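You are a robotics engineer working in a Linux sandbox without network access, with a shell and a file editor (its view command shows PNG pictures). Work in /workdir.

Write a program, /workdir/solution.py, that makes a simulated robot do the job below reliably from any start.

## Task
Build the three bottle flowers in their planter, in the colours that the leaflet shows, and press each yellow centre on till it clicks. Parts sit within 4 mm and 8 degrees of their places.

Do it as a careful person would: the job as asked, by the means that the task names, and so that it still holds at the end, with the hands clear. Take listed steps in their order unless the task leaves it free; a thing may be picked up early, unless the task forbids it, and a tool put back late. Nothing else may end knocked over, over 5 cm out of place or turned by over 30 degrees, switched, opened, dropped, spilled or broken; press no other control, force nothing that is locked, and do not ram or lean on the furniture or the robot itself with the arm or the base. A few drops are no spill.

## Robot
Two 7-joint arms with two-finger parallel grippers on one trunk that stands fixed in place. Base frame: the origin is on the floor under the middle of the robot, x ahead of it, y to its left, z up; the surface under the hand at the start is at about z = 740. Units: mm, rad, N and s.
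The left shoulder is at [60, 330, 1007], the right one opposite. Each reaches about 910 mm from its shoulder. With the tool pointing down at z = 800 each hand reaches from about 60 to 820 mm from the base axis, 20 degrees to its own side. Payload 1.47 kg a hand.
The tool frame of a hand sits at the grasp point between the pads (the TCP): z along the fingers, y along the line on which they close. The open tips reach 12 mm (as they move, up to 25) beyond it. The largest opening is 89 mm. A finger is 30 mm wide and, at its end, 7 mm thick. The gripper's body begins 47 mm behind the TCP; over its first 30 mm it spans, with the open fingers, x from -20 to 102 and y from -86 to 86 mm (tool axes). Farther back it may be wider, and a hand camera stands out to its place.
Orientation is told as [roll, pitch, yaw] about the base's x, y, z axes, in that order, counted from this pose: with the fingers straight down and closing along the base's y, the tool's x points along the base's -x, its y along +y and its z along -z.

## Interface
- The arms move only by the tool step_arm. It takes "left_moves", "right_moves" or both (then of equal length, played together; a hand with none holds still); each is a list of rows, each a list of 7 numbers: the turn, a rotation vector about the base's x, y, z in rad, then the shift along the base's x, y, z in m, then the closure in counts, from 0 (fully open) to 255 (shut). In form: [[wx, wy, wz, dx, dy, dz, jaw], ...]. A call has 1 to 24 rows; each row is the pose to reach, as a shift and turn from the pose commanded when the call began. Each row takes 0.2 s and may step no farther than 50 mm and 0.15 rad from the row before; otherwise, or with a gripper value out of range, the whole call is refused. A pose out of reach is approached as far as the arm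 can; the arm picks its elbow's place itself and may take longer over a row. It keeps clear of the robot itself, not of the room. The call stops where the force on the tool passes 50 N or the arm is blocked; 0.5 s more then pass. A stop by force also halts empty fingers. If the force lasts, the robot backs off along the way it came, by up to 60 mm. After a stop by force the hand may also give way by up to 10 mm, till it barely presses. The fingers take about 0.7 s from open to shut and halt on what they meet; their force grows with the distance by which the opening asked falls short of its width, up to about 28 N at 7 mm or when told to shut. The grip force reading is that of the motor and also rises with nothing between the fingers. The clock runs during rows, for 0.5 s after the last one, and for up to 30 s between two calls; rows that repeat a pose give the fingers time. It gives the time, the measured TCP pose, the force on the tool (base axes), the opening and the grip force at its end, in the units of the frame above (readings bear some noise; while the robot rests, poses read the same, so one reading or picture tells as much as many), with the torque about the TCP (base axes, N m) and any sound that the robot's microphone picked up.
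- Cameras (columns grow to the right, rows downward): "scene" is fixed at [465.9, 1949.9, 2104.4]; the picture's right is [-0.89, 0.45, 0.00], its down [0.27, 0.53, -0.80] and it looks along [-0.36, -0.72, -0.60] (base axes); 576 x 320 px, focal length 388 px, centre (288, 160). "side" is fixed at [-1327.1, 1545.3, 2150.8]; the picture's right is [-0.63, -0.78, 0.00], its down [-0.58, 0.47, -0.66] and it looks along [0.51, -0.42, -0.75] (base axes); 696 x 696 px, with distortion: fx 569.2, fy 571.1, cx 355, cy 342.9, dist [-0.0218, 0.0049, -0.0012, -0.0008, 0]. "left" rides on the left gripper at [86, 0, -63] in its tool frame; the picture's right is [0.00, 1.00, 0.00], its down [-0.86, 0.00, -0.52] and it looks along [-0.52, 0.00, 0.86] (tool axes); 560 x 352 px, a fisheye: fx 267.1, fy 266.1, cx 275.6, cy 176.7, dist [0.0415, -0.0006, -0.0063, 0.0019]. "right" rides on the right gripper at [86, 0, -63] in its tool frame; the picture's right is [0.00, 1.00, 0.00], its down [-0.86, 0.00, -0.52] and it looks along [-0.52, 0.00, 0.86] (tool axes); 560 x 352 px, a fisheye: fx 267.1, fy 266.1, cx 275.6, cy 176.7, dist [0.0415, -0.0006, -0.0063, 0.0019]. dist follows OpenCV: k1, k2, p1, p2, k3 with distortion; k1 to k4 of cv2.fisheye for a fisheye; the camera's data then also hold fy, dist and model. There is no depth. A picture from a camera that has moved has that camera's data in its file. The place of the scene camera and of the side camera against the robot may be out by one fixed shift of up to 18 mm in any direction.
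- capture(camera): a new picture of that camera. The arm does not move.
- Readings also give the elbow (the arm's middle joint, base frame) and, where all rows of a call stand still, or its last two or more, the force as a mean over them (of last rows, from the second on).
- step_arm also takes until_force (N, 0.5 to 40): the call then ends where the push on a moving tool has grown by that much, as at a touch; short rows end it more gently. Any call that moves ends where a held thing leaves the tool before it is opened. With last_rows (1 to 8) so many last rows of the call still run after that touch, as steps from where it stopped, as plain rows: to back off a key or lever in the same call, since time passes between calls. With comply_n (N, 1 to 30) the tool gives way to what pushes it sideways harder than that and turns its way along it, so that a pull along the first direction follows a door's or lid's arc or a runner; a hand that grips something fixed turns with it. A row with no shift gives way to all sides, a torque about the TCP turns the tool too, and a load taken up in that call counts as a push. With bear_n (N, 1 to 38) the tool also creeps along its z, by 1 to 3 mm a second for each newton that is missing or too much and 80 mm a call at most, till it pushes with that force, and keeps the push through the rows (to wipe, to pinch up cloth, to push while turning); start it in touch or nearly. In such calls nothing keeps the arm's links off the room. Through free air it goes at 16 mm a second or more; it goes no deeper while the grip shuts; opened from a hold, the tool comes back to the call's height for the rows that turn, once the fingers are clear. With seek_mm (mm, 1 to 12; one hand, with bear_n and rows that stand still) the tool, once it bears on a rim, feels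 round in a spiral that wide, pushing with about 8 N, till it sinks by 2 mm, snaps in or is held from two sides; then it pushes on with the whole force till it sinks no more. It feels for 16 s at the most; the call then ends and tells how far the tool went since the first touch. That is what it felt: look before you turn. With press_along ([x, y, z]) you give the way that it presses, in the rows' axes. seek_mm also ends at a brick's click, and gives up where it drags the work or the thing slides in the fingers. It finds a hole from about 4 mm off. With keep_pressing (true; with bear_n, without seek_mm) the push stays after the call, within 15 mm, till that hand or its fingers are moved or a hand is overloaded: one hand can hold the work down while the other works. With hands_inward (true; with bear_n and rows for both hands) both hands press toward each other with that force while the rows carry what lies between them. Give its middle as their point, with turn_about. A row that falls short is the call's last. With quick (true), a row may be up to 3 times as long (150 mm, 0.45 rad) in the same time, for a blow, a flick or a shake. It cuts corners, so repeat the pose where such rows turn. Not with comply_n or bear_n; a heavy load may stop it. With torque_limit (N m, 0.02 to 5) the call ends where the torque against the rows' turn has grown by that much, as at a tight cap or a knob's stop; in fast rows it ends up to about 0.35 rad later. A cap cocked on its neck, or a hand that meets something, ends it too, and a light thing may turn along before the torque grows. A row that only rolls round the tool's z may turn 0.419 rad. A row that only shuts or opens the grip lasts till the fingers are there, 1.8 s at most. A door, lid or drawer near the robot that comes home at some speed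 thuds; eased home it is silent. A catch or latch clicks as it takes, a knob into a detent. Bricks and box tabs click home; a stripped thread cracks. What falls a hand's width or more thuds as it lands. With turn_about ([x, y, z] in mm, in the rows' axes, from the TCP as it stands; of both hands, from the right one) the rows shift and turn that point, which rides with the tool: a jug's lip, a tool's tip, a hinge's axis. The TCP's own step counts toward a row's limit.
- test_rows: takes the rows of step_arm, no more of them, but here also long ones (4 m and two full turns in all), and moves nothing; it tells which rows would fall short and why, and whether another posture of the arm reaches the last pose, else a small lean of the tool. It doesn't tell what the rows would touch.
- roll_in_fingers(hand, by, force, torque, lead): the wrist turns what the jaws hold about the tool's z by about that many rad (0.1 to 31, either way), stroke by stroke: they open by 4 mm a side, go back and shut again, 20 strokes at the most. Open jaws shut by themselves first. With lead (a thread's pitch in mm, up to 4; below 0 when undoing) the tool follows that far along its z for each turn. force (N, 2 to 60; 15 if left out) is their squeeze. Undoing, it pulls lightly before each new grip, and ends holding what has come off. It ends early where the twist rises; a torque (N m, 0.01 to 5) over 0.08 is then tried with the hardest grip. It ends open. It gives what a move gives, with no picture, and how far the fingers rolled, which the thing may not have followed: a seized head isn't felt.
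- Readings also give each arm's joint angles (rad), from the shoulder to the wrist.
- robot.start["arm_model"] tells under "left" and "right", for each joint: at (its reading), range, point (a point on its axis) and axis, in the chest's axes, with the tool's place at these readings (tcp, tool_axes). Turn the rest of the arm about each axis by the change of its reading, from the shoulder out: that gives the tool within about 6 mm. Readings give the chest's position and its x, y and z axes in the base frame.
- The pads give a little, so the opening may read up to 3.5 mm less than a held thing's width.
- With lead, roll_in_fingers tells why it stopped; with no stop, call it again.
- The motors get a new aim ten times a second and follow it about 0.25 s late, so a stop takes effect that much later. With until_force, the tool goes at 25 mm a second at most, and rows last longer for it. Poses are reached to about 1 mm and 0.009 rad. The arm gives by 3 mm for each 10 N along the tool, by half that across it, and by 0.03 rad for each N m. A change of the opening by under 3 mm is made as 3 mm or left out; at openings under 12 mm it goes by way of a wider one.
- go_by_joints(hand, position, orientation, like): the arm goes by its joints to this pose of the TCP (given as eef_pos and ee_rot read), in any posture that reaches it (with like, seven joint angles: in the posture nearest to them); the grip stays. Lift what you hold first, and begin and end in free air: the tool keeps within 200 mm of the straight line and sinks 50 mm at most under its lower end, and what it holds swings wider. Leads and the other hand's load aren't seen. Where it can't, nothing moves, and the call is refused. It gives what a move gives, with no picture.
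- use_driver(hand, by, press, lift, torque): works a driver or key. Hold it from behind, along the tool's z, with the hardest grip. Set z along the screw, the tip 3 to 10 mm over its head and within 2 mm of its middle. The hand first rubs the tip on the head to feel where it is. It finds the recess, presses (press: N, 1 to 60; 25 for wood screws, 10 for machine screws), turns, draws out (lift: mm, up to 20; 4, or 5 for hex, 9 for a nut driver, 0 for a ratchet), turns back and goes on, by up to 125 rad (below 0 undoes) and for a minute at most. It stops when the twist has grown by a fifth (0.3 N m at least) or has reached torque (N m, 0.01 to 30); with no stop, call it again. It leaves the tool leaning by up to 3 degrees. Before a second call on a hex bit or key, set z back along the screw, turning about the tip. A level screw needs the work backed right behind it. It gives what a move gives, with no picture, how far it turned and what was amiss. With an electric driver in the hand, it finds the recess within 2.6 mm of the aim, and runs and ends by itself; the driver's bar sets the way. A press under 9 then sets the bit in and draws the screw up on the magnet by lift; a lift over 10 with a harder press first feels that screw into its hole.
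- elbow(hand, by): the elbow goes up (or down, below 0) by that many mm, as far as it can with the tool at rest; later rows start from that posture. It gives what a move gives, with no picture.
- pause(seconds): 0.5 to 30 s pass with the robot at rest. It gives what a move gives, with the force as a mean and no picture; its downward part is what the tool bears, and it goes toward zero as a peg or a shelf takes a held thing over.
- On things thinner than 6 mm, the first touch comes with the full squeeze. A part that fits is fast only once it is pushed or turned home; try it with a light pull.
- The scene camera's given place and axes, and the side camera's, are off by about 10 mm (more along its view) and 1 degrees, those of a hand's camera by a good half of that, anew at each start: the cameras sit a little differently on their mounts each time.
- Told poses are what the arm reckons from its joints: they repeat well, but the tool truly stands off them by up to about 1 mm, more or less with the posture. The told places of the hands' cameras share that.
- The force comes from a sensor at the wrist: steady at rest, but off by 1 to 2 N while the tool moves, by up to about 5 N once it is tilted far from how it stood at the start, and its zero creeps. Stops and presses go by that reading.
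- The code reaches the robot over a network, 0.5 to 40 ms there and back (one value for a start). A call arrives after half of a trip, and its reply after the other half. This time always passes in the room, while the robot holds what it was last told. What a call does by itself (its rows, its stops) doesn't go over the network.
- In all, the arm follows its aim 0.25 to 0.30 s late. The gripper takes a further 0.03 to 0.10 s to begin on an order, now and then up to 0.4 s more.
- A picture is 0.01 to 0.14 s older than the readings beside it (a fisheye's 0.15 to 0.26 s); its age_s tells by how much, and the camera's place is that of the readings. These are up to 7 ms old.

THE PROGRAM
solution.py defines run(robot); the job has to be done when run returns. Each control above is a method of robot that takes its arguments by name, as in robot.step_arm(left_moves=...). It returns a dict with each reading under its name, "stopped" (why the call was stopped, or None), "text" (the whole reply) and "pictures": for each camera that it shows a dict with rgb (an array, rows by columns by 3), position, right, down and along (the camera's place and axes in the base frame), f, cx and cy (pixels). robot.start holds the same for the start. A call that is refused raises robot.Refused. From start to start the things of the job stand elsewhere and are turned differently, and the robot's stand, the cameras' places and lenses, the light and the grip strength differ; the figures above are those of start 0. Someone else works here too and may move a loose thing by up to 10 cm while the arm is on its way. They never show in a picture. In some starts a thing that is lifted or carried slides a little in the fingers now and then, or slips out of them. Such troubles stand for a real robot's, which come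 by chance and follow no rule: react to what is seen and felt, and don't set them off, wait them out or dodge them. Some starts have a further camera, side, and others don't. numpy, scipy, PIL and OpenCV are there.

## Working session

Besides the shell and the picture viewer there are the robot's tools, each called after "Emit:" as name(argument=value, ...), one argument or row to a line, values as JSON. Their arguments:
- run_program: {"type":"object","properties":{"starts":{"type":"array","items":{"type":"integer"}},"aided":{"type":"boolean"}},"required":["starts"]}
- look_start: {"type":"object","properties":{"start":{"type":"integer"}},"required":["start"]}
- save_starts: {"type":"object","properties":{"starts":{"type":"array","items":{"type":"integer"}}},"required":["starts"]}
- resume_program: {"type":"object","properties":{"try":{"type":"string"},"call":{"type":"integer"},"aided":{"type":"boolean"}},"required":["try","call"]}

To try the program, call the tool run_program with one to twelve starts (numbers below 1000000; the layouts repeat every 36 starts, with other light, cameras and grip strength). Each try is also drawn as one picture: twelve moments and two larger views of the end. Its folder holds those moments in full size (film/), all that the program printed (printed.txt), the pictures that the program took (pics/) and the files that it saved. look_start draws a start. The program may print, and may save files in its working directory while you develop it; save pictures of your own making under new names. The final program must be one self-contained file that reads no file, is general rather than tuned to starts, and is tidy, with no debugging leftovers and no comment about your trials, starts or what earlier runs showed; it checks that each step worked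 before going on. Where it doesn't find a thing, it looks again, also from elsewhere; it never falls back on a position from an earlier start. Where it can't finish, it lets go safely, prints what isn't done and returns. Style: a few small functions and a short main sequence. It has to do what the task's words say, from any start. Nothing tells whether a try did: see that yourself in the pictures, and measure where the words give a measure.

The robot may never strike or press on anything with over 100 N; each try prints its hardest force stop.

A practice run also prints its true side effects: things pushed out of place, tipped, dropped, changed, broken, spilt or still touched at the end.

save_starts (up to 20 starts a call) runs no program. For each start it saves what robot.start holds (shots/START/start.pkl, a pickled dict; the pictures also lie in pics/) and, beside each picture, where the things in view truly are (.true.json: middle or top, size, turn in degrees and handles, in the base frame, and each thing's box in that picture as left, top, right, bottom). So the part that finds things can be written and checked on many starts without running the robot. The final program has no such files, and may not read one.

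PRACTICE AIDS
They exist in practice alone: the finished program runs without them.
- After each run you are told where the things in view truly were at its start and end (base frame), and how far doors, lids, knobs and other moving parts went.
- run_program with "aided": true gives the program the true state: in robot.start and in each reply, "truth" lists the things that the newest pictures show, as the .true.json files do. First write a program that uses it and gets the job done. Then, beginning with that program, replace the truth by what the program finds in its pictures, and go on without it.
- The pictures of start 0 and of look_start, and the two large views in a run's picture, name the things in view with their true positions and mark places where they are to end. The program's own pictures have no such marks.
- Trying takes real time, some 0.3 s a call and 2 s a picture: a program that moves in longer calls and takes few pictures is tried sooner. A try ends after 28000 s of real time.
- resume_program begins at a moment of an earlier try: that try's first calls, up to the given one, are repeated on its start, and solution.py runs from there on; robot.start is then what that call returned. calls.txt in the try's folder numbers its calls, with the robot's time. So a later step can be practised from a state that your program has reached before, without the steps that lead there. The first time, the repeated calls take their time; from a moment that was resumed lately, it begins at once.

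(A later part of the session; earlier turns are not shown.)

Emit:
run_program(
  starts=[63,64,65,66,67,68,69,70],
)

```text
start 63: the program ran to its end; ended at 855 s after 486 calls; force stops 0; side effects: none; picture: runs/020_start63/film.png
truly, at the start (base frame, mm): plaster planter middle [541.0, 124.0, 780.0], turned -86.0 degrees; flower stem middle [455.0, -295.0, 826.0], turned -90.0 degrees; leaf sleeve middle [448.0, -213.0, 787.0], turned -90.0 degrees; large petal ring middle [572.0, 324.0, 758.0], turned 108.0 degrees; small petal ring middle [575.0, 573.0, 749.0], turned 30.0 degrees; flower stem middle [540.0, -295.0, 826.0], turned -90.0 degrees; leaf sleeve middle [540.0, -213.0, 787.0], turned -90.0 degrees; large petal ring middle [425.0, 593.0, 749.0], turned 41.0 degrees; small petal ring middle [645.0, 196.0, 749.0], turned -148.0 degrees; flower stem middle [625.0, -295.0, 826.0], turned -90.0 degrees; leaf sleeve middle [632.0, -213.0, 787.0], turned -90.0 degrees; large petal ring middle [689.0, 504.0, 756.0], turned 42.0 degrees; small petal ring middle [673.0, 387.0, 758.0], turned -174.0 degrees; flower centre middle [423.0, 102.0, 747.0], turned -136.0 degrees; flower centre middle [726.0, -184.0, 747.0], turned -118.0 degrees; flower centre middle [364.0, -234.0, 747.0], turned -27.0 degrees
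truly, at the end (base frame, mm): plaster planter middle [541.0, 124.0, 780.0], turned -86.0 degrees; flower stem middle [548.0, 31.0, 833.0], turned -89.0 degrees; leaf sleeve middle [535.0, 217.0, 838.0], turned -61.0 degrees; large petal ring middle [536.0, 218.0, 885.0], turned 94.0 degrees; small petal ring middle [537.0, 219.0, 904.0], turned 17.0 degrees; flower stem middle [542.0, 124.0, 867.0], turned -95.0 degrees; leaf sleeve middle [542.0, 123.0, 858.0], turned -61.0 degrees; large petal ring middle [542.0, 125.0, 905.0], turned 34.0 degrees; small petal ring middle [541.0, 123.0, 924.0], turned -128.0 degrees; flower stem middle [535.0, 218.0, 847.0], turned -30.0 degrees; leaf sleeve middle [548.0, 30.0, 824.0], turned -61.0 degrees; large petal ring middle [548.0, 31.0, 871.0], turned 34.0 degrees; small petal ring middle [547.0, 31.0, 890.0], turned 159.0 degrees; flower centre middle [536.0, 218.0, 921.0], turned -165.0 degrees; flower centre middle [542.0, 124.0, 941.0], turned -98.0 degrees; flower centre middle [548.0, 31.0, 907.0], turned -26.0 degrees
All three flowers are built.
real 1414 cpu 99 pics 120

start 64: the program ran to its end; ended at 869 s after 500 calls; force stops 0; side effects: none; picture: runs/020_start64/film.png
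truly, at the start (base frame, mm): plaster planter middle [571.0, -114.0, 780.0], turned -84.0 degrees; flower stem middle [505.0, -495.0, 826.0], turned -90.0 degrees; leaf sleeve middle [498.0, -413.0, 787.0], turned -90.0 degrees; large petal ring middle [619.0, 380.0, 749.0], turned 110.0 degrees; small petal ring middle [445.0, 212.0, 753.0], turned 138.0 degrees; flower stem middle [590.0, -495.0, 826.0], turned -90.0 degrees; leaf sleeve middle [590.0, -413.0, 787.0], turned -90.0 degrees; large petal ring middle [511.0, 422.0, 749.0], turned -99.0 degrees; small petal ring middle [729.0, 148.0, 758.0], turned -161.0 degrees; flower stem middle [675.0, -495.0, 826.0], turned -90.0 degrees; leaf sleeve middle [682.0, -413.0, 787.0], turned -90.0 degrees; large petal ring middle [785.0, 317.0, 749.0], turned -125.0 degrees; small petal ring middle [430.0, 32.0, 749.0], turned -98.0 degrees; flower centre middle [735.0, -147.0, 747.0], turned 170.0 degrees; flower centre middle [707.0, -39.0, 747.0], turned 134.0 degrees; flower centre middle [805.0, -526.0, 747.0], turned 45.0 degrees
truly, at the end (base frame, mm): plaster planter middle [571.0, -114.0, 780.0], turned -84.0 degrees; flower stem middle [571.0, -114.0, 867.0], turned -95.0 degrees; leaf sleeve middle [572.0, -115.0, 858.0], turned -60.0 degrees; large petal ring middle [561.0, -21.0, 885.0], turned 97.0 degrees; small petal ring middle [561.0, -19.0, 904.0], turned 91.0 degrees; flower stem middle [561.0, -21.0, 847.0], turned -93.0 degrees; leaf sleeve middle [561.0, -22.0, 838.0], turned -59.0 degrees; large petal ring middle [571.0, -115.0, 905.0], turned -85.0 degrees; small petal ring middle [570.0, -114.0, 924.0], turned 161.0 degrees; flower stem middle [581.0, -208.0, 833.0], turned -90.0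 degrees; leaf sleeve middle [581.0, -209.0, 824.0], turned -59.0 degrees; large petal ring middle [581.0, -208.0, 871.0], turned 155.0 degrees; small petal ring middle [580.0, -209.0, 890.0], turned -126.0 degrees; flower centre middle [581.0, -208.0, 907.0], turned 171.0 degrees; flower centre middle [571.0, -114.0, 941.0], turned 131.0 degrees; flower centre middle [561.0, -21.0, 921.0], turned 49.0 degrees
All three flowers are built.
real 1440 cpu 96 pics 120

start 65: the program ran to its end; ended at 935 s after 526 calls; force stops 0; side effects: none; picture: runs/020_start65/film.png
truly, at the start (base frame, mm): plaster planter middle [563.0, 70.0, 780.0], turned -96.0 degrees; flower stem middle [523.0, -338.0, 826.0], turned -89.0 degrees; leaf sleeve middle [514.0, -256.0, 787.0], turned -89.0 degrees; large petal ring middle [855.0, 341.0, 749.0], turned -15.0 degrees; small petal ring middle [455.0, 82.0, 749.0], turned 76.0 degrees; flower stem middle [608.0, -336.0, 826.0], turned -89.0 degrees; leaf sleeve middle [606.0, -254.0, 787.0], turned -89.0 degrees; large petal ring middle [471.0, 443.0, 758.0], turned -126.0 degrees; small petal ring middle [428.0, 299.0, 749.0], turned -91.0 degrees; flower stem middle [693.0, -334.0, 826.0], turned -89.0 degrees; leaf sleeve middle [698.0, -252.0, 787.0], turned -89.0 degrees; large petal ring middle [611.0, 456.0, 758.0], turned -96.0 degrees; small petal ring middle [697.0, 269.0, 758.0], turned 78.0 degrees; flower centre middle [517.0, -501.0, 747.0], turned -134.0 degrees; flower centre middle [695.0, -421.0, 747.0], turned -163.0 degrees; flower centre middle [739.0, 150.0, 747.0], turned -69.0 degrees
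truly, at the end (base frame, mm): plaster planter middle [563.0, 70.0, 780.0], turned -96.0 degrees; flower stem middle [563.0, 70.0, 867.0], turned -93.0 degrees; leaf sleeve middle [564.0, 69.0, 858.0], turned -70.0 degrees; large petal ring middle [573.0, 163.0, 885.0], turned -96.0 degrees; small petal ring middle [574.0, 165.0, 904.0], turned 78.0 degrees; flower stem middle [554.0, -23.0, 833.0], turned -65.0 degrees; leaf sleeve middle [554.0, -24.0, 824.0], turned -70.0 degrees; large petal ring middle [564.0, 70.0, 905.0], turned -96.0 degrees; small petal ring middle [562.0, 69.0, 924.0], turned -138.0 degrees; flower stem middle [573.0, 163.0, 847.0], turned -43.0 degrees; leaf sleeve middle [574.0, 163.0, 838.0], turned -70.0 degrees; large petal ring middle [555.0, -23.0, 871.0], turned -155.0 degrees; small petal ring middle [555.0, -21.0, 890.0], turned 79.0 degrees; flower centre middle [554.0, -23.0, 907.0], turned -134.0 degrees; flower centre middle [564.0, 70.0, 941.0], turned -123.0 degrees; flower centre middle [574.0, 163.0, 921.0], turned -25.0 degrees
Going on after a setback: the yellow centre is not where it was
All three flowers are built.
real 1616 cpu 117 pics 130

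start 66: the program ran to its end; ended at 969 s after 550 calls; force stops 0; side effects: none; picture: runs/020_start66/film.png
truly, at the start (base frame, mm): plaster planter middle [478.0, 124.0, 780.0], turned -93.0 degrees; flower stem middle [376.0, -276.0, 826.0], turned -97.0 degrees; leaf sleeve middle [379.0, -194.0, 787.0], turned -97.0 degrees; large petal ring middle [613.0, 562.0, 755.0], turned 109.0 degrees; small petal ring middle [377.0, 65.0, 749.0], turned 171.0 degrees; flower stem middle [460.0, -286.0, 826.0], turned -97.0 degrees; leaf sleeve middle [470.0, -205.0, 787.0], turned -97.0 degrees; large petal ring middle [591.0, 402.0, 759.0], turned -36.0 degrees; small petal ring middle [333.0, 569.0, 749.0], turned -179.0 degrees; flower stem middle [544.0, -297.0, 826.0], turned -97.0 degrees; leaf sleeve middle [561.0, -216.0, 787.0], turned -97.0 degrees; large petal ring middle [474.0, 489.0, 758.0], turned -86.0 degrees; small petal ring middle [315.0, 265.0, 749.0], turned -143.0 degrees; flower centre middle [722.0, -213.0, 747.0], turned 11.0 degrees; flower centre middle [436.0, -433.0, 747.0], turned 121.0 degrees; flower centre middle [586.0, 206.0, 747.0], turned -44.0 degrees
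truly, at the end (base frame, mm): plaster planter middle [478.0, 124.0, 780.0], turned -93.0 degrees; flower stem middle [478.0, 125.0, 867.0], turned -98.0 degrees; leaf sleeve middle [478.0, 124.0, 858.0], turned -67.0 degrees; large petal ring middle [483.0, 219.0, 885.0], turned 28.0 degrees; small petal ring middle [484.0, 217.0, 904.0], turned -62.0 degrees; flower stem middle [482.0, 218.0, 847.0], turned -30.0 degrees; leaf sleeve middle [483.0, 218.0, 838.0], turned -67.0 degrees; large petal ring middle [478.0, 125.0, 905.0], turned -93.0 degrees; small petal ring middle [477.0, 127.0, 924.0], turned 153.0 degrees; flower stem middle [473.0, 31.0, 833.0], turned -85.0 degrees; leaf sleeve middle [474.0, 30.0, 824.0], turned -68.0 degrees; large petal ring middle [474.0, 31.0, 871.0], turned -32.0 degrees; small petal ring middle [472.0, 30.0, 890.0], turned -132.0 degrees; flower centre middle [474.0, 32.0, 907.0], turned 45.0 degrees; flower centre middle [479.0, 126.0, 941.0], turned 167.0 degrees; flower centre middle [482.0, 218.0, 921.0], turned 39.0 degrees
Not in place: green sleeve
real 1732 cpu 111 pics 122

start 67: the program ran to its end; ended at 867 s after 504 calls; force stops 0; side effects: none; picture: runs/020_start67/film.png
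truly, at the start (base frame, mm): plaster planter middle [459.0, 91.0, 780.0], turned -76.0 degrees; flower stem middle [389.0, -287.0, 826.0], turned -90.0 degrees; leaf sleeve middle [382.0, -205.0, 787.0], turned -90.0 degrees; large petal ring middle [606.0, 274.0, 751.0], turned 130.0 degrees; small petal ring middle [325.0, 55.0, 749.0], turned 11.0 degrees; flower stem middle [474.0, -286.0, 826.0], turned -90.0 degrees; leaf sleeve middle [474.0, -204.0, 787.0], turned -90.0 degrees; large petal ring middle [360.0, 471.0, 758.0], turned -79.0 degrees; small petal ring middle [345.0, 228.0, 749.0], turned 88.0 degrees; flower stem middle [559.0, -285.0, 826.0], turned -90.0 degrees; leaf sleeve middle [566.0, -203.0, 787.0], turned -90.0 degrees; large petal ring middle [491.0, 498.0, 758.0], turned -91.0 degrees; small petal ring middle [628.0, 576.0, 749.0], turned -62.0 degrees; flower centre middle [659.0, -30.0, 747.0], turned -6.0 degrees; flower centre middle [598.0, -117.0, 756.0], turned 63.0 degrees; flower centre middle [620.0, -239.0, 753.0], turned 44.0 degrees
truly, at the end (base frame, mm): plaster planter middle [460.0, 92.0, 780.0], turned -76.0 degrees; flower stem middle [483.0, 0.0, 833.0], turned -57.0 degrees; leaf sleeve middle [437.0, 182.0, 838.0], turned -51.0 degrees; large petal ring middle [438.0, 182.0, 885.0], turned 164.0 degrees; small petal ring middle [439.0, 181.0, 904.0], turned -46.0 degrees; leaf sleeve middle [484.0, -1.0, 824.0], turned -51.0 degrees; large petal ring middle [461.0, 91.0, 905.0], turned -76.0 degrees; small petal ring middle [461.0, 93.0, 924.0], turned 97.0 degrees; flower stem middle [460.0, 92.0, 867.0], turned -61.0 degrees; leaf sleeve middle [461.0, 91.0, 858.0], turned -49.0 degrees; large petal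 ring middle [483.0, -1.0, 871.0], turned -137.0 degrees; small petal ring middle [483.0, -2.0, 890.0], turned -119.0 degrees; flower centre middle [438.0, 182.0, 921.0], turned -9.0 degrees; flower centre middle [483.0, -1.0, 907.0], turned 65.0 degrees; flower centre middle [461.0, 92.0, 941.0], turned 38.0 degrees; flower first parts board middle [490.0, 426.0, 750.0], turned -91.0 degrees
All three flowers are built.
real 1481 cpu 109 pics 121

start 68: the program ran to its end; ended at 1036 s after 573 calls; force stops 0; side effects: none; picture: runs/020_start68/film.png
truly, at the start (base frame, mm): plaster planter middle [490.0, 0.0, 780.0], turned -90.0 degrees; flower stem middle [405.0, -395.0, 826.0], turned -90.0 degrees; leaf sleeve middle [398.0, -313.0, 787.0], turned -90.0 degrees; large petal ring middle [721.0, 458.0, 749.0], turned -18.0 degrees; small petal ring middle [362.0, 115.0, 749.0], turned 147.0 degrees; flower stem middle [490.0, -395.0, 826.0], turned -90.0 degrees; leaf sleeve middle [490.0, -313.0, 787.0], turned -90.0 degrees; large petal ring middle [360.0, 440.0, 755.0], turned 46.0 degrees; small petal ring middle [610.0, 39.0, 749.0], turned -46.0 degrees; flower stem middle [575.0, -395.0, 826.0], turned -90.0 degrees; leaf sleeve middle [582.0, -313.0, 787.0], turned -90.0 degrees; large petal ring middle [510.0, 387.0, 758.0], turned -90.0 degrees; small petal ring middle [558.0, 193.0, 758.0], turned 34.0 degrees; flower centre middle [531.0, -490.0, 747.0], turned -98.0 degrees; flower centre middle [638.0, -104.0, 747.0], turned 136.0 degrees; flower centre middle [382.0, -80.0, 747.0], turned 65.0 degrees
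truly, at the end (base frame, mm): plaster planter middle [490.0, 0.0, 780.0], turned -90.0 degrees; flower stem middle [490.0, 94.0, 847.0], turned -30.0 degrees; leaf sleeve middle [491.0, 93.0, 838.0], turned -64.0 degrees; large petal ring middle [490.0, 94.0, 885.0], turned -30.0 degrees; small petal ring middle [489.0, 95.0, 904.0], turned 157.0 degrees; flower stem middle [490.0, -93.0, 833.0], turned -53.0 degrees; leaf sleeve middle [491.0, 0.0, 858.0], turned -64.0 degrees; large petal ring middle [491.0, 1.0, 905.0], turned 150.0 degrees; small petal ring middle [493.0, 1.0, 924.0], turned 12.0 degrees; flower stem middle [491.0, 0.0, 867.0], turned -46.0 degrees; leaf sleeve middle [491.0, -94.0, 824.0], turned -64.0 degrees; large petal ring middle [491.0, -93.0, 871.0], turned -90.0 degrees; small petal ring middle [492.0, -93.0, 890.0], turned 12.0 degrees; flower centre middle [491.0, 0.0, 941.0], turned -99.0 degrees; flower centre middle [491.0, -93.0, 907.0], turned 138.0 degrees; flower centre middle [490.0, 94.0, 921.0], turned 15.0 degrees
  269 . . . r [ 416.  -191.6 1041.4] h74 l9 F [ 0.4 -0.3  0.1] w 0.0 elb10 j6 1.2 stopped in row 4 (right hand): the held thing left the tool; the commanded pose is now the measured one heard: thud
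Going on after a setback: the green sleeve has slipped out of the fingers
All three flowers are built.
real 1863 cpu 143 pics 130

start 69: the program ran to its end; ended at 926 s after 529 calls; force stops 0; side effects: none; picture: runs/020_start69/film.png
truly, at the start (base frame, mm): plaster planter middle [417.0, 66.0, 780.0], turned -90.0 degrees; flower stem middle [350.0, -332.0, 826.0], turned -83.0 degrees; leaf sleeve middle [333.0, -252.0, 787.0], turned -83.0 degrees; large petal ring middle [721.0, 392.0, 749.0], turned 81.0 degrees; small petal ring middle [324.0, 314.0, 758.0], turned 142.0 degrees; flower stem middle [435.0, -322.0, 826.0], turned -83.0 degrees; leaf sleeve middle [424.0, -240.0, 787.0], turned -83.0 degrees; large petal ring middle [304.0, 485.0, 751.0], turned 154.0 degrees; small petal ring middle [529.0, 285.0, 758.0], turned -118.0 degrees; flower stem middle [519.0, -311.0, 826.0], turned -83.0 degrees; leaf sleeve middle [516.0, -229.0, 787.0], turned -83.0 degrees; large petal ring middle [461.0, 457.0, 758.0], turned -97.0 degrees; small petal ring middle [536.0, 155.0, 749.0], turned -34.0 degrees; flower centre middle [565.0, -477.0, 747.0], turned -33.0 degrees; flower centre middle [294.0, 48.0, 747.0], turned 156.0 degrees; flower centre middle [322.0, -47.0, 747.0], turned -33.0 degrees
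truly, at the end (base frame, mm): plaster planter middle [417.0, 66.0, 780.0], turned -90.0 degrees; flower stem middle [417.0, -28.0, 833.0], turned -14.0 degrees; leaf sleeve middle [418.0, 160.0, 838.0], turned -64.0 degrees; large petal ring middle [418.0, 160.0, 885.0], turned 90.0 degrees; small petal ring middle [416.0, 161.0, 904.0], turned 155.0 degrees; flower stem middle [417.0, 160.0, 847.0], turned -53.0 degrees; leaf sleeve middle [417.0, -28.0, 824.0], turned -64.0 degrees; large petal ring middle [416.0, 66.0, 905.0], turned -90.0 degrees; small petal ring middle [415.0, 66.0, 924.0], turned 156.0 degrees; flower stem middle [417.0, 66.0, 867.0], turned -43.0 degrees; leaf sleeve middle [417.0, 65.0, 858.0], turned -64.0 degrees; large petal ring middle [417.0, -28.0, 871.0], turned 89.0 degrees; small petal ring middle [417.0, -29.0, 890.0], turned -60.0 degrees; flower centre middle [416.0, 66.0, 941.0], turned -34.0 degrees; flower centre middle [417.0, -28.0, 907.0], turned -171.0 degrees; flower centre middle [417.0, 160.0, 921.0], turned 20.0 degrees
All three flowers are built.
real 1511 cpu 113 pics 121

start 70: the program ran to its end; ended at 907 s after 511 calls; force stops 0; side effects: none; picture: runs/020_start70/film.png
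truly, at the start (base frame, mm): plaster planter middle [507.0, 82.0, 780.0], turned -80.0 degrees; flower stem middle [421.0, -314.0, 826.0], turned -88.0 degrees; leaf sleeve middle [411.0, -232.0, 787.0], turned -88.0 degrees; large petal ring middle [746.0, 428.0, 749.0], turned 148.0 degrees; small petal ring middle [312.0, 385.0, 753.0], turned -138.0 degrees; flower stem middle [506.0, -311.0, 826.0], turned -88.0 degrees; leaf sleeve middle [503.0, -229.0, 787.0], turned -88.0 degrees; large petal ring middle [328.0, 487.0, 758.0], turned -98.0 degrees; small petal ring middle [597.0, 319.0, 758.0], turned -46.0 degrees; flower stem middle [591.0, -309.0, 826.0], turned -88.0 degrees; leaf sleeve middle [595.0, -226.0, 787.0], turned -88.0 degrees; large petal ring middle [490.0, 533.0, 758.0], turned 92.0 degrees; small petal ring middle [391.0, 215.0, 749.0], turned -158.0 degrees; flower centre middle [404.0, -100.0, 756.0], turned 172.0 degrees; flower centre middle [628.0, -2.0, 747.0], turned -168.0 degrees; flower centre middle [619.0, -157.0, 756.0], turned 90.0 degrees
truly, at the end (base frame, mm): plaster planter middle [507.0, 82.0, 780.0], turned -80.0 degrees; flower stem middle [491.0, 174.0, 847.0], turned -45.0 degrees; leaf sleeve middle [507.0, 81.0, 858.0], turned -54.0 degrees; large petal ring middle [490.0, 175.0, 885.0], turned 100.0 degrees; small petal ring middle [490.0, 173.0, 904.0], turned -123.0 degrees; flower stem middle [507.0, 82.0, 867.0], turned -58.0 degrees; leaf sleeve middle [524.0, -11.0, 824.0], turned -55.0 degrees; large petal ring middle [508.0, 82.0, 905.0], turned -80.0 degrees; small petal ring middle [507.0, 80.0, 924.0], turned -123.0 degrees; flower stem middle [523.0, -11.0, 833.0], turned -73.0 degrees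; leaf sleeve middle [491.0, 174.0, 838.0], turned -55.0 degrees; large petal ring middle [523.0, -11.0, 871.0], turned 40.0 degrees; small petal ring middle [522.0, -12.0, 890.0], turned -122.0 degrees; flower centre middle [491.0, 174.0, 921.0], turned -150.0 degrees; flower centre middle [507.0, 82.0, 941.0], turned -125.0 degrees; flower centre middle [523.0, -11.0, 907.0], turned 91.0 degrees
All three flowers are built.
real 1501 cpu 113 pics 122
```

```bash
cd /workdir; cp -r src keep/src_v4; grep -n -A3 "sits green sleeve" runs/020_start66/log.txt | cut -c1-170 | head -60; for s in 63 64; do grep -A17 "press_with_fingertips" runs/020_start$s/log.txt | cut -c1-150; echo; done
```

```text
286:  312 . . sits green sleeve
287-  312 . . . pic 41
288-  312 . . . settle ['green'] [483.1 218.  809.1] ax[0. 0.] yaw -67 d [ 1.2 -1.2  7.1] share 0.73
289-  312 . . grip green sleeve
--
301:  330 . . sits green sleeve
302-  330 . . . pic 42
303-  330 . . . settle ['green'] [482.3 218.5 808.6] ax[0. 0.] yaw -67 d [ 0.4 -0.8  6.6] share 0.71
304-  330 . . grip green sleeve
--
316:  347 . . sits green sleeve
317-  347 . . . pic 43
318-  347 . . . settle ['green'] [482.4 218.  809. ] ax[0.1 0. ] yaw -67 d [ 0.5 -1.2  7. ] share 0.74
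319-  347 add sleeve
--
369:  402 . . sits green sleeve
370-  402 . . . pic 50
371-  402 . . . settle ['green'] [474.   33.2 788.7] ax[-0.1 -0.1] yaw -68 d [1.  0.2 1.4] share 0.72
372-  402 add sleeve
--
421:  451 . . sits green sleeve
422-  451 . . . pic 57
423-  451 . . . settle ['green'] [478.4 127.4 822.6] ax[-0.2 -0.1] yaw -68 d [1.2 0.2 1.3] share 0.71
424-  451 add large ring
  778 . . press_with_fingertips yellow centre
  779 . . . r [ 541.4  125.7 1007.8] h-13 l25 F [ 0.2  0.3 -0.2] w 0.0 elb31 j6 1.2 
  781 . . . r [542.8 124.5 982.9] h-13 l25 F [ 0.  -0.1 -0.1] w 0.0 elb32 j6 1.2 
  781 . . . press 16
  783 . . . . r [542.2 123.7 978.1] h-13 l25 F [-0.1  0.1  3.2] w 0.0 elb33 j6 1.1 
  784 . . . . r [541.9 123.7 977.8] h-13 l26 F [-0.2  0.   6.4] w 0.0 elb33 j6 1.1 
  786 . . . . r [541.5 124.  977.5] h-13 l26 F [-0.3  0.  10.3] w 0.0 elb33 j6 1.1 
  787 . . . . r [541.3 124.5 977.1] h-13 l26 F [-0.4 -0.1 12.1] w 0.0 elb32 j6 1.1 
  788 . . . . r [540.3 124.4 976.3] h-13 l26 F [-0.2  0.3 14.6] w 0.0 elb33 j6 1.1 
  790 . . . . r [540.3 124.8 975.8] h-13 l26 F [-0.6  0.1 16.6] w 0.0 elb33 j6 1.1  heard: snap
  791 . . . . r [543.  124.5 977.2] h-13 l25 F [-0.3  0.1  2.3] w 0.0 elb32 j6 1.2 
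  793 . . . r [ 543.9  124.8 1006.5] h-13 l25 F [-0.1  0.1 -0.1] w 0.0 elb30 j6 1.2 
  793 . . sits yellow centre
  793 . . . pic 112
  793 . . . settle ['yellow'] [543.4 124.4 936. ] ax[0. 0.] yaw 28 d [-0.6  0.4  0.4] share 0.95
  793 add centre
  796 . r [ 518.8   31.3 1099.4] h-14 l22 F [-0.1 -0.2 -0.1] w 0.0 elb16 j6 1.3 
  798 . r [ 446.2 -233.3 1100.4] h-15 l14 F [ 0.1 -0.4 -0.2] w 0.0 elb15 j6 1.2 

  802 . . press_with_fingertips yellow centre
  803 . . . r [558.4 -17.5 989.7] h-17 l26 F [-1.3 -0.1  1.8] w 0.0 elb8 j6 0.9 
  804 . . . r [561.5 -19.8 960.8] h-17 l26 F [-1.4  0.   2. ] w 0.0 elb8 j6 0.9 
  804 . . . press 16
  806 . . . . r [561.  -19.4 957.4] h-17 l26 F [-1.7  0.3  7.2] w 0.0 elb8 j6 0.8 
  808 . . . . r [560.1 -19.2 956.6] h-17 l26 F [-1.7  0.3 11.4] w 0.0 elb8 j6 0.8 
  809 . . . . r [560.4 -19.  956.2] h-17 l26 F [-1.8  0.5 13.2] w 0.0 elb8 j6 0.8 
  811 . . . . r [560.5 -19.2 956. ] h-17 l27 F [-1.9  0.3 16. ] w 0.0 elb8 j6 0.8 
  812 . . . . r [559.8 -18.6 955.5] h-17 l27 F [-2.   0.3 18. ] w 0.0 elb8 j6 0.8  heard: snap
  814 . . . . r [561.9 -19.5 956.5] h-17 l26 F [-1.5  0.   3.2] w 0.0 elb8 j6 0.8 
  815 . . . r [561.2 -19.1 985.6] h-17 l26 F [-1.4 -0.1  2. ] w 0.0 elb8 j6 0.9 
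  815 . . sits yellow centre
  815 . . . pic 112
  815 . . . settle ['yellow'] [561.1 -19.2 914.6] ax[0. 0.] yaw 6 d [-0.3  0.3  0.3] share 0.97
  815 add centre
  815 . fetch yellow centre 0
  818 . . r [561.3 -19.1 985.6] h-17 l26 F [-1.4 -0.1  2. ] w 40.3 elb8 j6 0.9 
  818 . . inspect yellow centre
```

```bash
cd /workdir && for s in 63 64 65 66 67 68 69 70; do grep -B1 -A1 "snap" runs/020_start$s/log.txt | grep -v '^--' | sed 's/\. //g; s/elb.*j6 [0-9.]*//' | awk '{printf "%s | ", $0} NR%3==0{print ""}' | sed 's/h-\?[0-9]* l[0-9]* //g' | cut -c1-220; done
```

```text
  725 l [532.9 216.2 945.3] F [ 0.6 -1 12.9] w 27.2   |   726 l [532.9 215.9 944.5] F [ 0.6 -1.4 14.7] w 27.2   heard: snap |   728 l [533.5 216.7 944.7] F [ 1.1 -1.8  2.9] w 27.2   | 
  788 r [540.3 124.4 976.3] F [-0.2  0.3 14.6] w 0.0   |   790 r [540.3 124.8 975.8] F [-0.6  0.1 16.6] w 0.0   heard: snap |   791 r [543 124.5 977.2] F [-0.3  0.1  2.3] w 0.0   | 
  843 l [548.3  30.5 931] F [ 0 -1 12.3] w 27.2   |   845 l [549  30.5 930.3] F [ 0 -1.1 13.9] w 27.2   heard: snap |   846 l [549.4  31 930.9] F [ 0.7 -1.9 -0.1] w 27.2   | 
  744 l [ 570.3 -110.1  965.9] F [ 0.3  0.8 13.9] w 26.4   |   745 l [ 570.2 -109.8  964.7] F [ 0  1.2 15.2] w 26.4   heard: snap |   747 l [ 571 -110.6  965.3] F [1.2 1.2 3.3] w 26.4   | 
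  811 r [560.5 -19.2 956] F [-1.9  0.3 16] w 0.0   |   812 r [559.8 -18.6 955.5] F [-2  0.3 18] w 0.0   heard: snap |   814 r [561.9 -19.5 956.5] F [-1.5  0  3.2] w 0.0   | 
  857 r [ 582.2 -208.9  930.6] F [-1.8  1.1 15.4] w 26.4   |   858 r [ 581.7 -208.9  929.5] F [-2.1  1.2 17] w 26.4   heard: snap |   860 r [ 582 -208.2  929.9] F [-0.8  1  3.6] w 26.4   | 
  740 r [554.4 -22.3 929.5] F [ 0.2  0.6 15.1] w 26.9   |   741 r [554.2 -21.7 928.4] F [ 0.1  0.7 16.8] w 26.9   heard: snap |   743 r [554.5 -21.4 928.8] F [0.5 0.6 0.9] w 26.9   | 
  864 l [573.5 157.7 955.5] F [-0.2  0.6 13.8] w 0.0   |   865 l [573.9 157 955.1] F [-0.2  0.3 16.5] w 0.0   heard: snap |   867 l [574.7 156 955.8] F [0 0.3 2.3] w 0.0   | 
  921 r [562.2  70.2 962.6] F [ 0.5  0.1 14.9] w 26.4   |   922 r [561.8  69.8 961.7] F [ 0.4 -0.3 16.3] w 26.4   heard: snap |   924 r [562.7  70.4 962.1] F [0.9 0.4 2.6] w 26.4   | 
  847 l [479.8 227.2 950.5] F [ 0.1 -0.9 14.8] w 27.2   |   848 l [478.6 227.5 946.5] F [ 0.2 -1.1 14.3] w 26.8   heard: snap |   850 l [479 226.7 946.9] F [ 0 -1.3  4] w 26.8   | 
  913 r [479.6 125.5 975.3] F [-1.1 -0.2 14.3] w 0.0   |   914 r [479.7 125.6 974.4] F [-1.3 -0.2 16.5] w 0.0   heard: snap |   916 r [482.3 126 975.5] F [-0.4 -0.2  3] w 0.0   | 
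  956 r [473.3  33.2 928.8] F [-0.2 -0.6 13.8] w 26.8   |   958 r [473.5  33.4 928.1] F [-0.1 -0.5 16] w 26.8   heard: snap |   959 r [474.3  33.5 928.5] F [ 0 -0.1  0.7] w 26.8   | 
  742 l [433.6 181.4 946.1] F [ 0.1  0.6 14.2] w 27.2   |   744 l [433.5 181.5 945.3] F [ 0.1  0.7 16.6] w 26.8   heard: snap |   746 l [434.3 182.6 945.9] F [-0.2  0.6  0.7] w 26.8   | 
  807 r [460.8  93.2 975.4] F [-0.3  0.2 15.4] w 0.0   |   809 r [460.2  93.9 974.7] F [-0.3  0.4 18] w 0.0   heard: snap |   810 r [462.2  93.7 975.9] F [0.2 0.5 3.3] w 0.0   | 
  855 r [485.1  -0.6 929.4] F [ 0 -0.2 15] w 26.8   |   856 r [484.7  -0.4 928.5] F [ 0 -0.6 17.3] w 26.8   heard: snap |   858 r [484.5  -0.2 929] F [ 0.4 -0.6  2.5] w 26.8   | 
  920 l [478.1  90.9 950.1] F [-0.4 -0.4 15.3] w 27.2   |   921 l [477.1  91.7 945.3] F [-0.7 -0.3 13.5] w 26.8   heard: snap |   923 l [477.9  92 945.6] F [-0.7 -0.3  4.1] w 26.8   | 
  984 r [493.3   2.1 975.3] F [ 0.3 -0.4 12.3] w 0.0   |   985 r [493.4   1.9 974.7] F [ 0.4 -0.8 15.7] w 0.0   heard: snap |   987 r [493.6   2.8 975.6] F [ 0.6 -0.3  2.6] w 0.0   | 
 1023 r [490.7 -93.3 931.6] F [ 0.8 -0.4 11.1] w 26.8   |  1025 r [490.6 -93.1 930.8] F [ 0.6 -0.3 13.1] w 26.8   heard: snap |  1026 r [490.3 -92.3 931.2] F [ 0.8 -0.6  0.5] w 26.8   | 
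  799 r [413.1 158.8 944.7] F [ 0 -0.9 13.2] w 26.6   |   800 r [412.6 159.2 943.5] F [ 0.2 -0.9 14.9] w 26.6   heard: snap |   802 r [414.6 158.6 944.2] F [-0.2 -0.8  1.3] w 26.6   | 
  859 r [415.1 -28.2 941.7] F [-0.2 -0.7 13.8] w 0.0   |   860 r [415.2 -27.6 941.5] F [-0.2 -0.7 16.9] w 0.0   heard: snap |   862 r [416.3 -29.2 942.6] F [ 0.2 -0.5  0.1] w 0.0   | 
  913 r [415.9  65.1 964] F [ 0.2 -0.5 11.3] w 26.6   |   915 r [416  64.8 963.2] F [-0.1 -0.5 13.1] w 26.6   heard: snap |   916 r [416.1  65.5 963.7] F [ 0.3 -0.4  1.4] w 26.6   | 
  784 l [507.3  85.9 966.9] F [-0.6  0.7 13] w 27.3   |   786 l [508.3  85.2 965.7] F [-0.4  0.8 15.7] w 26.7   heard: snap |   788 l [507  84.7 966.2] F [0.2 0.9 2.4] w 26.7   | 
  841 l [490 169.8 956.5] F [-0.8  0.8 12.6] w 0.0   |   843 l [489.8 170.5 955.9] F [-1  0.9 14.9] w 0.0   heard: snap |   844 l [490.4 168.9 956.8] F [-0.4  0.1  1.7] w 0.0   | 
  895 r [523 -10.2 929.5] F [-0.1 -0.2 14.5] w 26.7   |   896 r [522.5 -10 928.5] F [ 0.2  0 14.9] w 26.7   heard: snap |   898 r [523  -9.9 929] F [0.9 0.2 2.3] w 26.7   | 
```

```bash
cd /workdir && sed -n 246,319p runs/020_start66/log.txt | sed 's/elb.*j6 [0-9.]*//' | cut -c1-150; grep -n -A14 "lower" runs/020_start66/log.txt | awk -F'[:-]' '$1>425 && $1<640' | sed 's/elb.*j6 [0-9.]*//' | cut -c1-130 | head -60
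```

```text
  272 . . . settle ['green'] [ 469.8 -203.7  750.9] ax[-0.   0.2] yaw -97 d [-0.  -2.7  3. ] share 0.78
  272 . . . fit ['green'] [ 469.8 -203.7  750.9] ax[-0.   0.2] yaw -97 d [0. 0. 0.] share 0.78
  272 . . grip green sleeve
  274 . . . l [ 469.7 -202.6  867.8] h-73 l17 F [ 0.  -0.6 -0.3] w 27.6  
  277 . . . l [ 469.9 -203.9  838.6] h-73 l17 F [ 0.  -0.6 -0.7] w 27.6  
  278 . . . l [ 469.9 -204.   838.7] h-73 l17 F [-0.2 -0.5 -0.3] w 12.8  
  281 . . l [ 470.2 -204.1  873.4] h-73 l17 F [ 0.1 -0.6 -0.8] w 12.8  
  281 . . pic 37
  281 . . fit ['green'] [-27.3  -0.   82.5] ax[ 0.3  0.  -0.9] yaw 156 d [-1.1  0.1 -1.2] share 0.74
  281 . . settle ['green'] [-27.   -0.1  81.9] ax[ 0.3  0.  -0.9] yaw 157 d [ 0.3 -0.  -0.6] share 0.74
  281 . . fit ['green'] [-27.3  -0.   82.5] ax[ 0.3  0.  -0.9] yaw 156 d [0. 0. 0.] share 0.73
  281 . put_on 2
  281 . . bring 2
  283 . . . l [ 470.5 -185.  1067.2] h-72 l17 F [ 0.3 -0.8 -0.6] w 12.8  
  285 . . . l [ 474.8   74.2 1066.4] h-56 l19 F [ 0.3 -0.5 -0.4] w 12.8  
  287 . . . l [ 478.3  279.6 1054.3] h-44 l20 F [ 0.6 -0.5 -0.2] w 12.8  
  288 . . . l [ 478.   278.4 1041.6] h-44 l20 F [ 0.2 -0.4 -0.4] w 12.8  
  288 . . . pic 38
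  288 . . . settle ['green'] [-26.3   0.   81.3] ax[ 0.3  0.  -0.9] yaw 157 d [ 1.   0.1 -1.2] share 0.78
  288 . . . fit ['green'] [-27.3  -0.   82.5] ax[ 0.3  0.  -0.9] yaw 156 d [0. 0. 0.] share 0.72
  291 . . . l [ 440.2  246.2 1026.7] h-44 l20 F [ 0.1 -0.3 -0.5] w 12.8  
  291 . . . pic 39
  291 . . . settle ['green'] [-27.4  -0.1  82.1] ax[ 0.3  0.  -0.9] yaw 157 d [-0.  -0.  -0.4] share 0.73
  291 . . . fit ['green'] [-27.3  -0.   82.5] ax[ 0.3  0.  -0.9] yaw 156 d [0. 0. 0.] share 0.71
  291 . . . fit ['soil', 'clay'] [477.6 125.3 742. ] ax[0. 0.] yaw -93 d [ 0.5 -1.3  0.4] share 0.88
  291 . . . fit ['yellow'] [481.9 219.4 772.1] ax[0. 0.] yaw -93 d [0.  0.2 0.1] share 0.96
  291 . . thread 27
  293 . . . l [ 480.8  220.7 1025.3] h-43 l20 F [ 0.4 -0.4 -0.3] w 12.8  
  293 . . . pic 40
  293 . . . settle ['green'] [-26.1  -0.1  80.9] ax[ 0.3  0.  -0.9] yaw 157 d [ 1.2 -0.  -1.6] share 0.67
  293 . . . fit ['green'] [-27.3  -0.   82.5] ax[ 0.3  0.  -0.9] yaw 156 d [0. 0. 0.] share 0.62
  295 . . . l [ 479.9  220.9 1017.9] h-44 l20 F [ 0.4 -0.2 -0.2] w 12.8  
  300 . . . l [480.3 221.3 999.1] h-44 l20 F [ 0.3 -0.5 -0.5] w 12.8  
  300 . . lower
  305 . . . l [480.9 221.5 908.7] h-44 l20 F [ 0.1 -0.5 -0.6] w 12.8  
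  306 . . . l [481.  221.3 897.1] h-44 l20 F [ 0.5 -1.  -0.6] w 12.8  
  309 . . . l [480.1 220.4 889.7] h-44 l20 F [ 0.6 -0.6 -0.2] w 12.8  TOUCH
  309 . . let_go
  310 . . . l [480.2 220.4 889.7] h-44 l20 F [ 0.5 -0.8 -0.3] w 26.8  
  312 . . . l [480.2 221.7 983.3] h-44 l20 F [ 0.2 -0.7 -0.7] w 26.8  
  312 . . sits green sleeve
  312 . . . pic 41
  312 . . . settle ['green'] [483.1 218.  809.1] ax[0. 0.] yaw -67 d [ 1.2 -1.2  7.1] share 0.73
  312 . . grip green sleeve
  315 . . . l [480.3 220.  925.9] h-43 l20 F [ 0.2 -0.8 -0.6] w 26.8  
  318 . . . l [480.4 220.5 896.6] h-43 l20 F [ 0.2 -0.4 -0.4] w 26.8  
  319 . . . l [480.5 220.6 896.7] h-43 l20 F [ 0.3 -0.4 -0.2] w 12.8  
  320 . . l [480.6 221.6 901.1] h-44 l20 F [-0.1 -0.6 -0.6] w 12.8  
  320 . . lower
  322 . . . l [480.2 220.7 896.5] h-44 l20 F [ 0.6 -0.3 -0.5] w 12.8  TOUCH
  324 . . . l [480.1 220.8 896.5] h-44 l20 F [ 0.3 -0.2  0. ] w 12.8  TOUCH
  326 . . . l [480.7 221.7 896.4] h-44 l20 F [ 0.1 -0.1  0.2] w 12.8  TOUCH
  326 . . let_go
  327 . . . l [480.7 221.7 896.5] h-44 l20 F [ 0.5 -0.4 -0.7] w 26.8  
  330 . . . l [480.2 221.2 984.2] h-44 l20 F [ 0.3 -0.7 -0.7] w 26.8  
  330 . . sits green sleeve
  330 . . . pic 42
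  330 . . . settle ['green'] [482.3 218.5 808.6] ax[0. 0.] yaw -67 d [ 0.4 -0.8  6.6] share 0.71
  330 . . grip green sleeve
  332 . . . l [478.9 222.  925.4] h-43 l20 F [ 0.3 -0.4 -0.1] w 26.8  
  335 . . . l [479.2 222.  896.4] h-43 l20 F [ 0.1 -0.4 -0.4] w 26.8  
  337 . . . l [479.2 222.1 896.5] h-43 l20 F [ 0.  -0.3 -0.3] w 12.8  
  338 . . l [479.3 221.4 901.7] h-43 l20 F [ 0.3 -0.2 -0.5] w 12.8  
  338 . . lower
  340 . . . l [479.6 221.3 896.7] h-43 l20 F [ 0.4 -0.5  0.1] w 12.8  TOUCH
  342 . . . l [479.6 221.8 896.7] h-43 l20 F [ 0.  -0.5  0. ] w 12.8  TOUCH
  343 . . . l [479.7 221.9 896.7] h-43 l20 F [ 0.6 -0.5  0.3] w 12.8  TOUCH
  343 . . let_go
  345 . . . l [479.2 221.8 896.3] h-43 l19 F [ 0.5 -0.3 -0.5] w 26.8  
  347 . . . l [479.2 222.2 984.1] h-43 l19 F [ 0.3 -0.3 -0.5] w 26.8  
  347 . . sits green sleeve
  347 . . . pic 43
  347 . . . settle ['green'] [482.4 218.  809. ] ax[0.1 0. ] yaw -67 d [ 0.5 -1.2  7. ] share 0.74
  347 add sleeve
426-  457 . r [ 420.  -233.  1099.9] h-11 l10 F [-0.3  0.  -0.1] w 26.8  
427-  459 . r [ 380.9 -478.8 1100.4] h-17 l6 F [-0.2  0.2 -0.2] w 26.8  
428-  459 . fetch red large ring 0
469:  498 . . lower
470-  500 . . . l [473.5  31.2 906.6] h8 l18 F [0.6 0.  0.4] w 18.0  
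471-  502 . . . l [474.2  30.9 897.9] h8 l18 F [0.3 0.3 0.7] w 18.0  TOUCH
472-  502 . . let_go
473-  504 . . . l [474.2  30.7 898.5] h8 l18 F [0.3 0.2 2. ] w 26.8  
474-  506 . . . l [474.1  30.6 968.3] h8 l18 F [0.4 0.1 0.3] w 26.8  
475-  506 . . sits red large ring
476-  506 . . . pic 64
477-  506 . . . settle ['red'] [473.7  31.2 861.9] ax[-0.1  0. ] yaw 28 d [ 0.3 -0.6 -1.3] share 0.93
478-  506 add large ring
479-  506 . fetch pink large ring 1
480-  508 . . l [474.2  30.7 968.5] h8 l18 F [0.5 0.6 0.6] w 26.8  
481-  508 . . inspect pink large ring
482-  511 . . . l [506.5 204.5 993.4] h41 l17 F [0.3 0.2 0.6] w 26.8  
483-  513 . . . l [539.5 377.  947.2] h73 l16 F [0.  0.3 0.6] w 26.8  
519:  542 . . lower
520-  544 . . . l [478.9 126.6 942.8] h17 l17 F [0.2 0.3 0.5] w 16.8  
521-  546 . . . l [479.7 126.9 934. ] h17 l17 F [ 0.1 -0.3  0.6] w 16.8  TOUCH
522-  546 . . let_go
523-  548 . . . l [479.7 126.8 934. ] h17 l17 F [ 0.1 -0.1  0.4] w 26.8  
524-  550 . . . l [ 479.   127.5 1004.7] h17 l17 F [0.1 0.  0.3] w 26.8  
525-  550 . . sits pink large ring
526-  550 . . . pic 71
527-  550 . . . settle ['pink'] [478.1 125.9 896.9] ax[-0. -0.] yaw -33 d [-0.1 -0.7 -0.4] share 0.95
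528-  550 add large ring
529-  550 . fetch purple large ring 2
530-  552 . . l [ 479.1  127.6 1004.6] h17 l17 F [0.3 0.3 0.4] w 26.8  
531-  552 . . inspect purple large ring
532-  554 . . . l [ 521.6  369.1 1005.1] h18 l12 F [ 0.3 -0.6  0. ] w 26.8  
533-  556 . . . l [ 563.9  610.5 1004.6] h20 l17 F [ 0.3 -1.1 -0.1] w 26.8  
572:  591 . . lower
573-  593 . . . l [482.3 219.4 922.2] h-63 l19 F [ 0.3 -1.1 -0.2] w 18.0  
574-  595 . . . l [482.4 219.8 913.2] h-63 l19 F [ 0.4 -1.   0.2] w 18.0  TOUCH
575-  595 . . let_go
576-  597 . . . l [482.4 219.9 913.4] h-63 l19 F [ 0.3 -1.1  0.3] w 26.8  
577-  599 . . . l [482.5 219.8 983.2] h-63 l19 F [ 0.1 -0.9 -0.2] w 26.8  
578-  599 . . sits purple large ring
579-  599 . . . pic 78
580-  599 . . . settle ['purple'] [482.1 219.  876.5] ax[-0.   0.1] yaw -93 d [ 0.2  0.1 -0.6] share 0.96
581-  599 add small ring
582-  603 . l [ 459.5  279.2 1099.9] h-45 l16 F [ 0.7 -0.5 -0.3] w 26.8  
583-  605 . l [ 394.1  445.3 1100.1] h6 l8 F [ 0.1 -0.1  0.4] w 26.8  
584-  607 . l [ 380.   480.  1099.7] h17 l6 F [ 0.4 -0.2  0.6] w 26.8  
585-  607 . fetch orange small ring 2
586-  609 . . r [ 380.7 -479.5 1100.2] h-17 l6 F [-0.2  0.  -0.1] w 26.8  
629:  650 . . lower
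630-  651 . . . r [482.6 214.9 941.5] h105 l35 F [0.9 0.4 0.1] w 17.6  
631-  654 . . . r [482.9 215.3 933.2] h105 l35 F [0.7 0.4 0.6] w 17.6  TOUCH
632-  654 . . let_go
633-  655 . . . r [482.9 215.3 933.2] h105 l35 F [0.8 0.4 0.2] w 27.6  
634-  657 . . . r [483.4 214.8 984.6] h105 l35 F [0.9 0.4 0.1] w 27.6  
635-  657 . . sits orange small ring
636-  657 . . . pic 85
637-  657 . . . settle ['orange'] [481.5 220.6 895.1] ax[ 0. -0.] yaw 154 d [ 0.4  0.2 -0.6] share 0.85
638-  657 add small ring
639-  661 . r [ 468.9  118.4 1099.2] h88 l31 F [0.4 0.4 0. ] w 27.6  
```

```bash
cd /workdir && cat show.py | head -20; python3 show.py 020_start66 41 43 50 57
```

```text
# show.py run idx... : sheet of pictures
import sys,pickle,cv2,numpy as np
S=pickle.load(open(f'runs/{sys.argv[1]}/shots.pkl','rb'))
ims=[]
for i in map(int,sys.argv[2:]):
    im=np.ascontiguousarray(S[i]['pic']['rgb'][...,::-1]).copy(); cv2.putText(im,str(i)+' '+S[i]['name'][-30:],(5,18),0,.5,(0,255,255),1); ims.append(im)
n=2 if len(ims)<=4 else 3
while len(ims)%n: ims.append(ims[0]*0)
cv2.imwrite('v/a.png',np.vstack([np.hstack(ims[k:k+n]) for k in range(0,len(ims),n)]))
```

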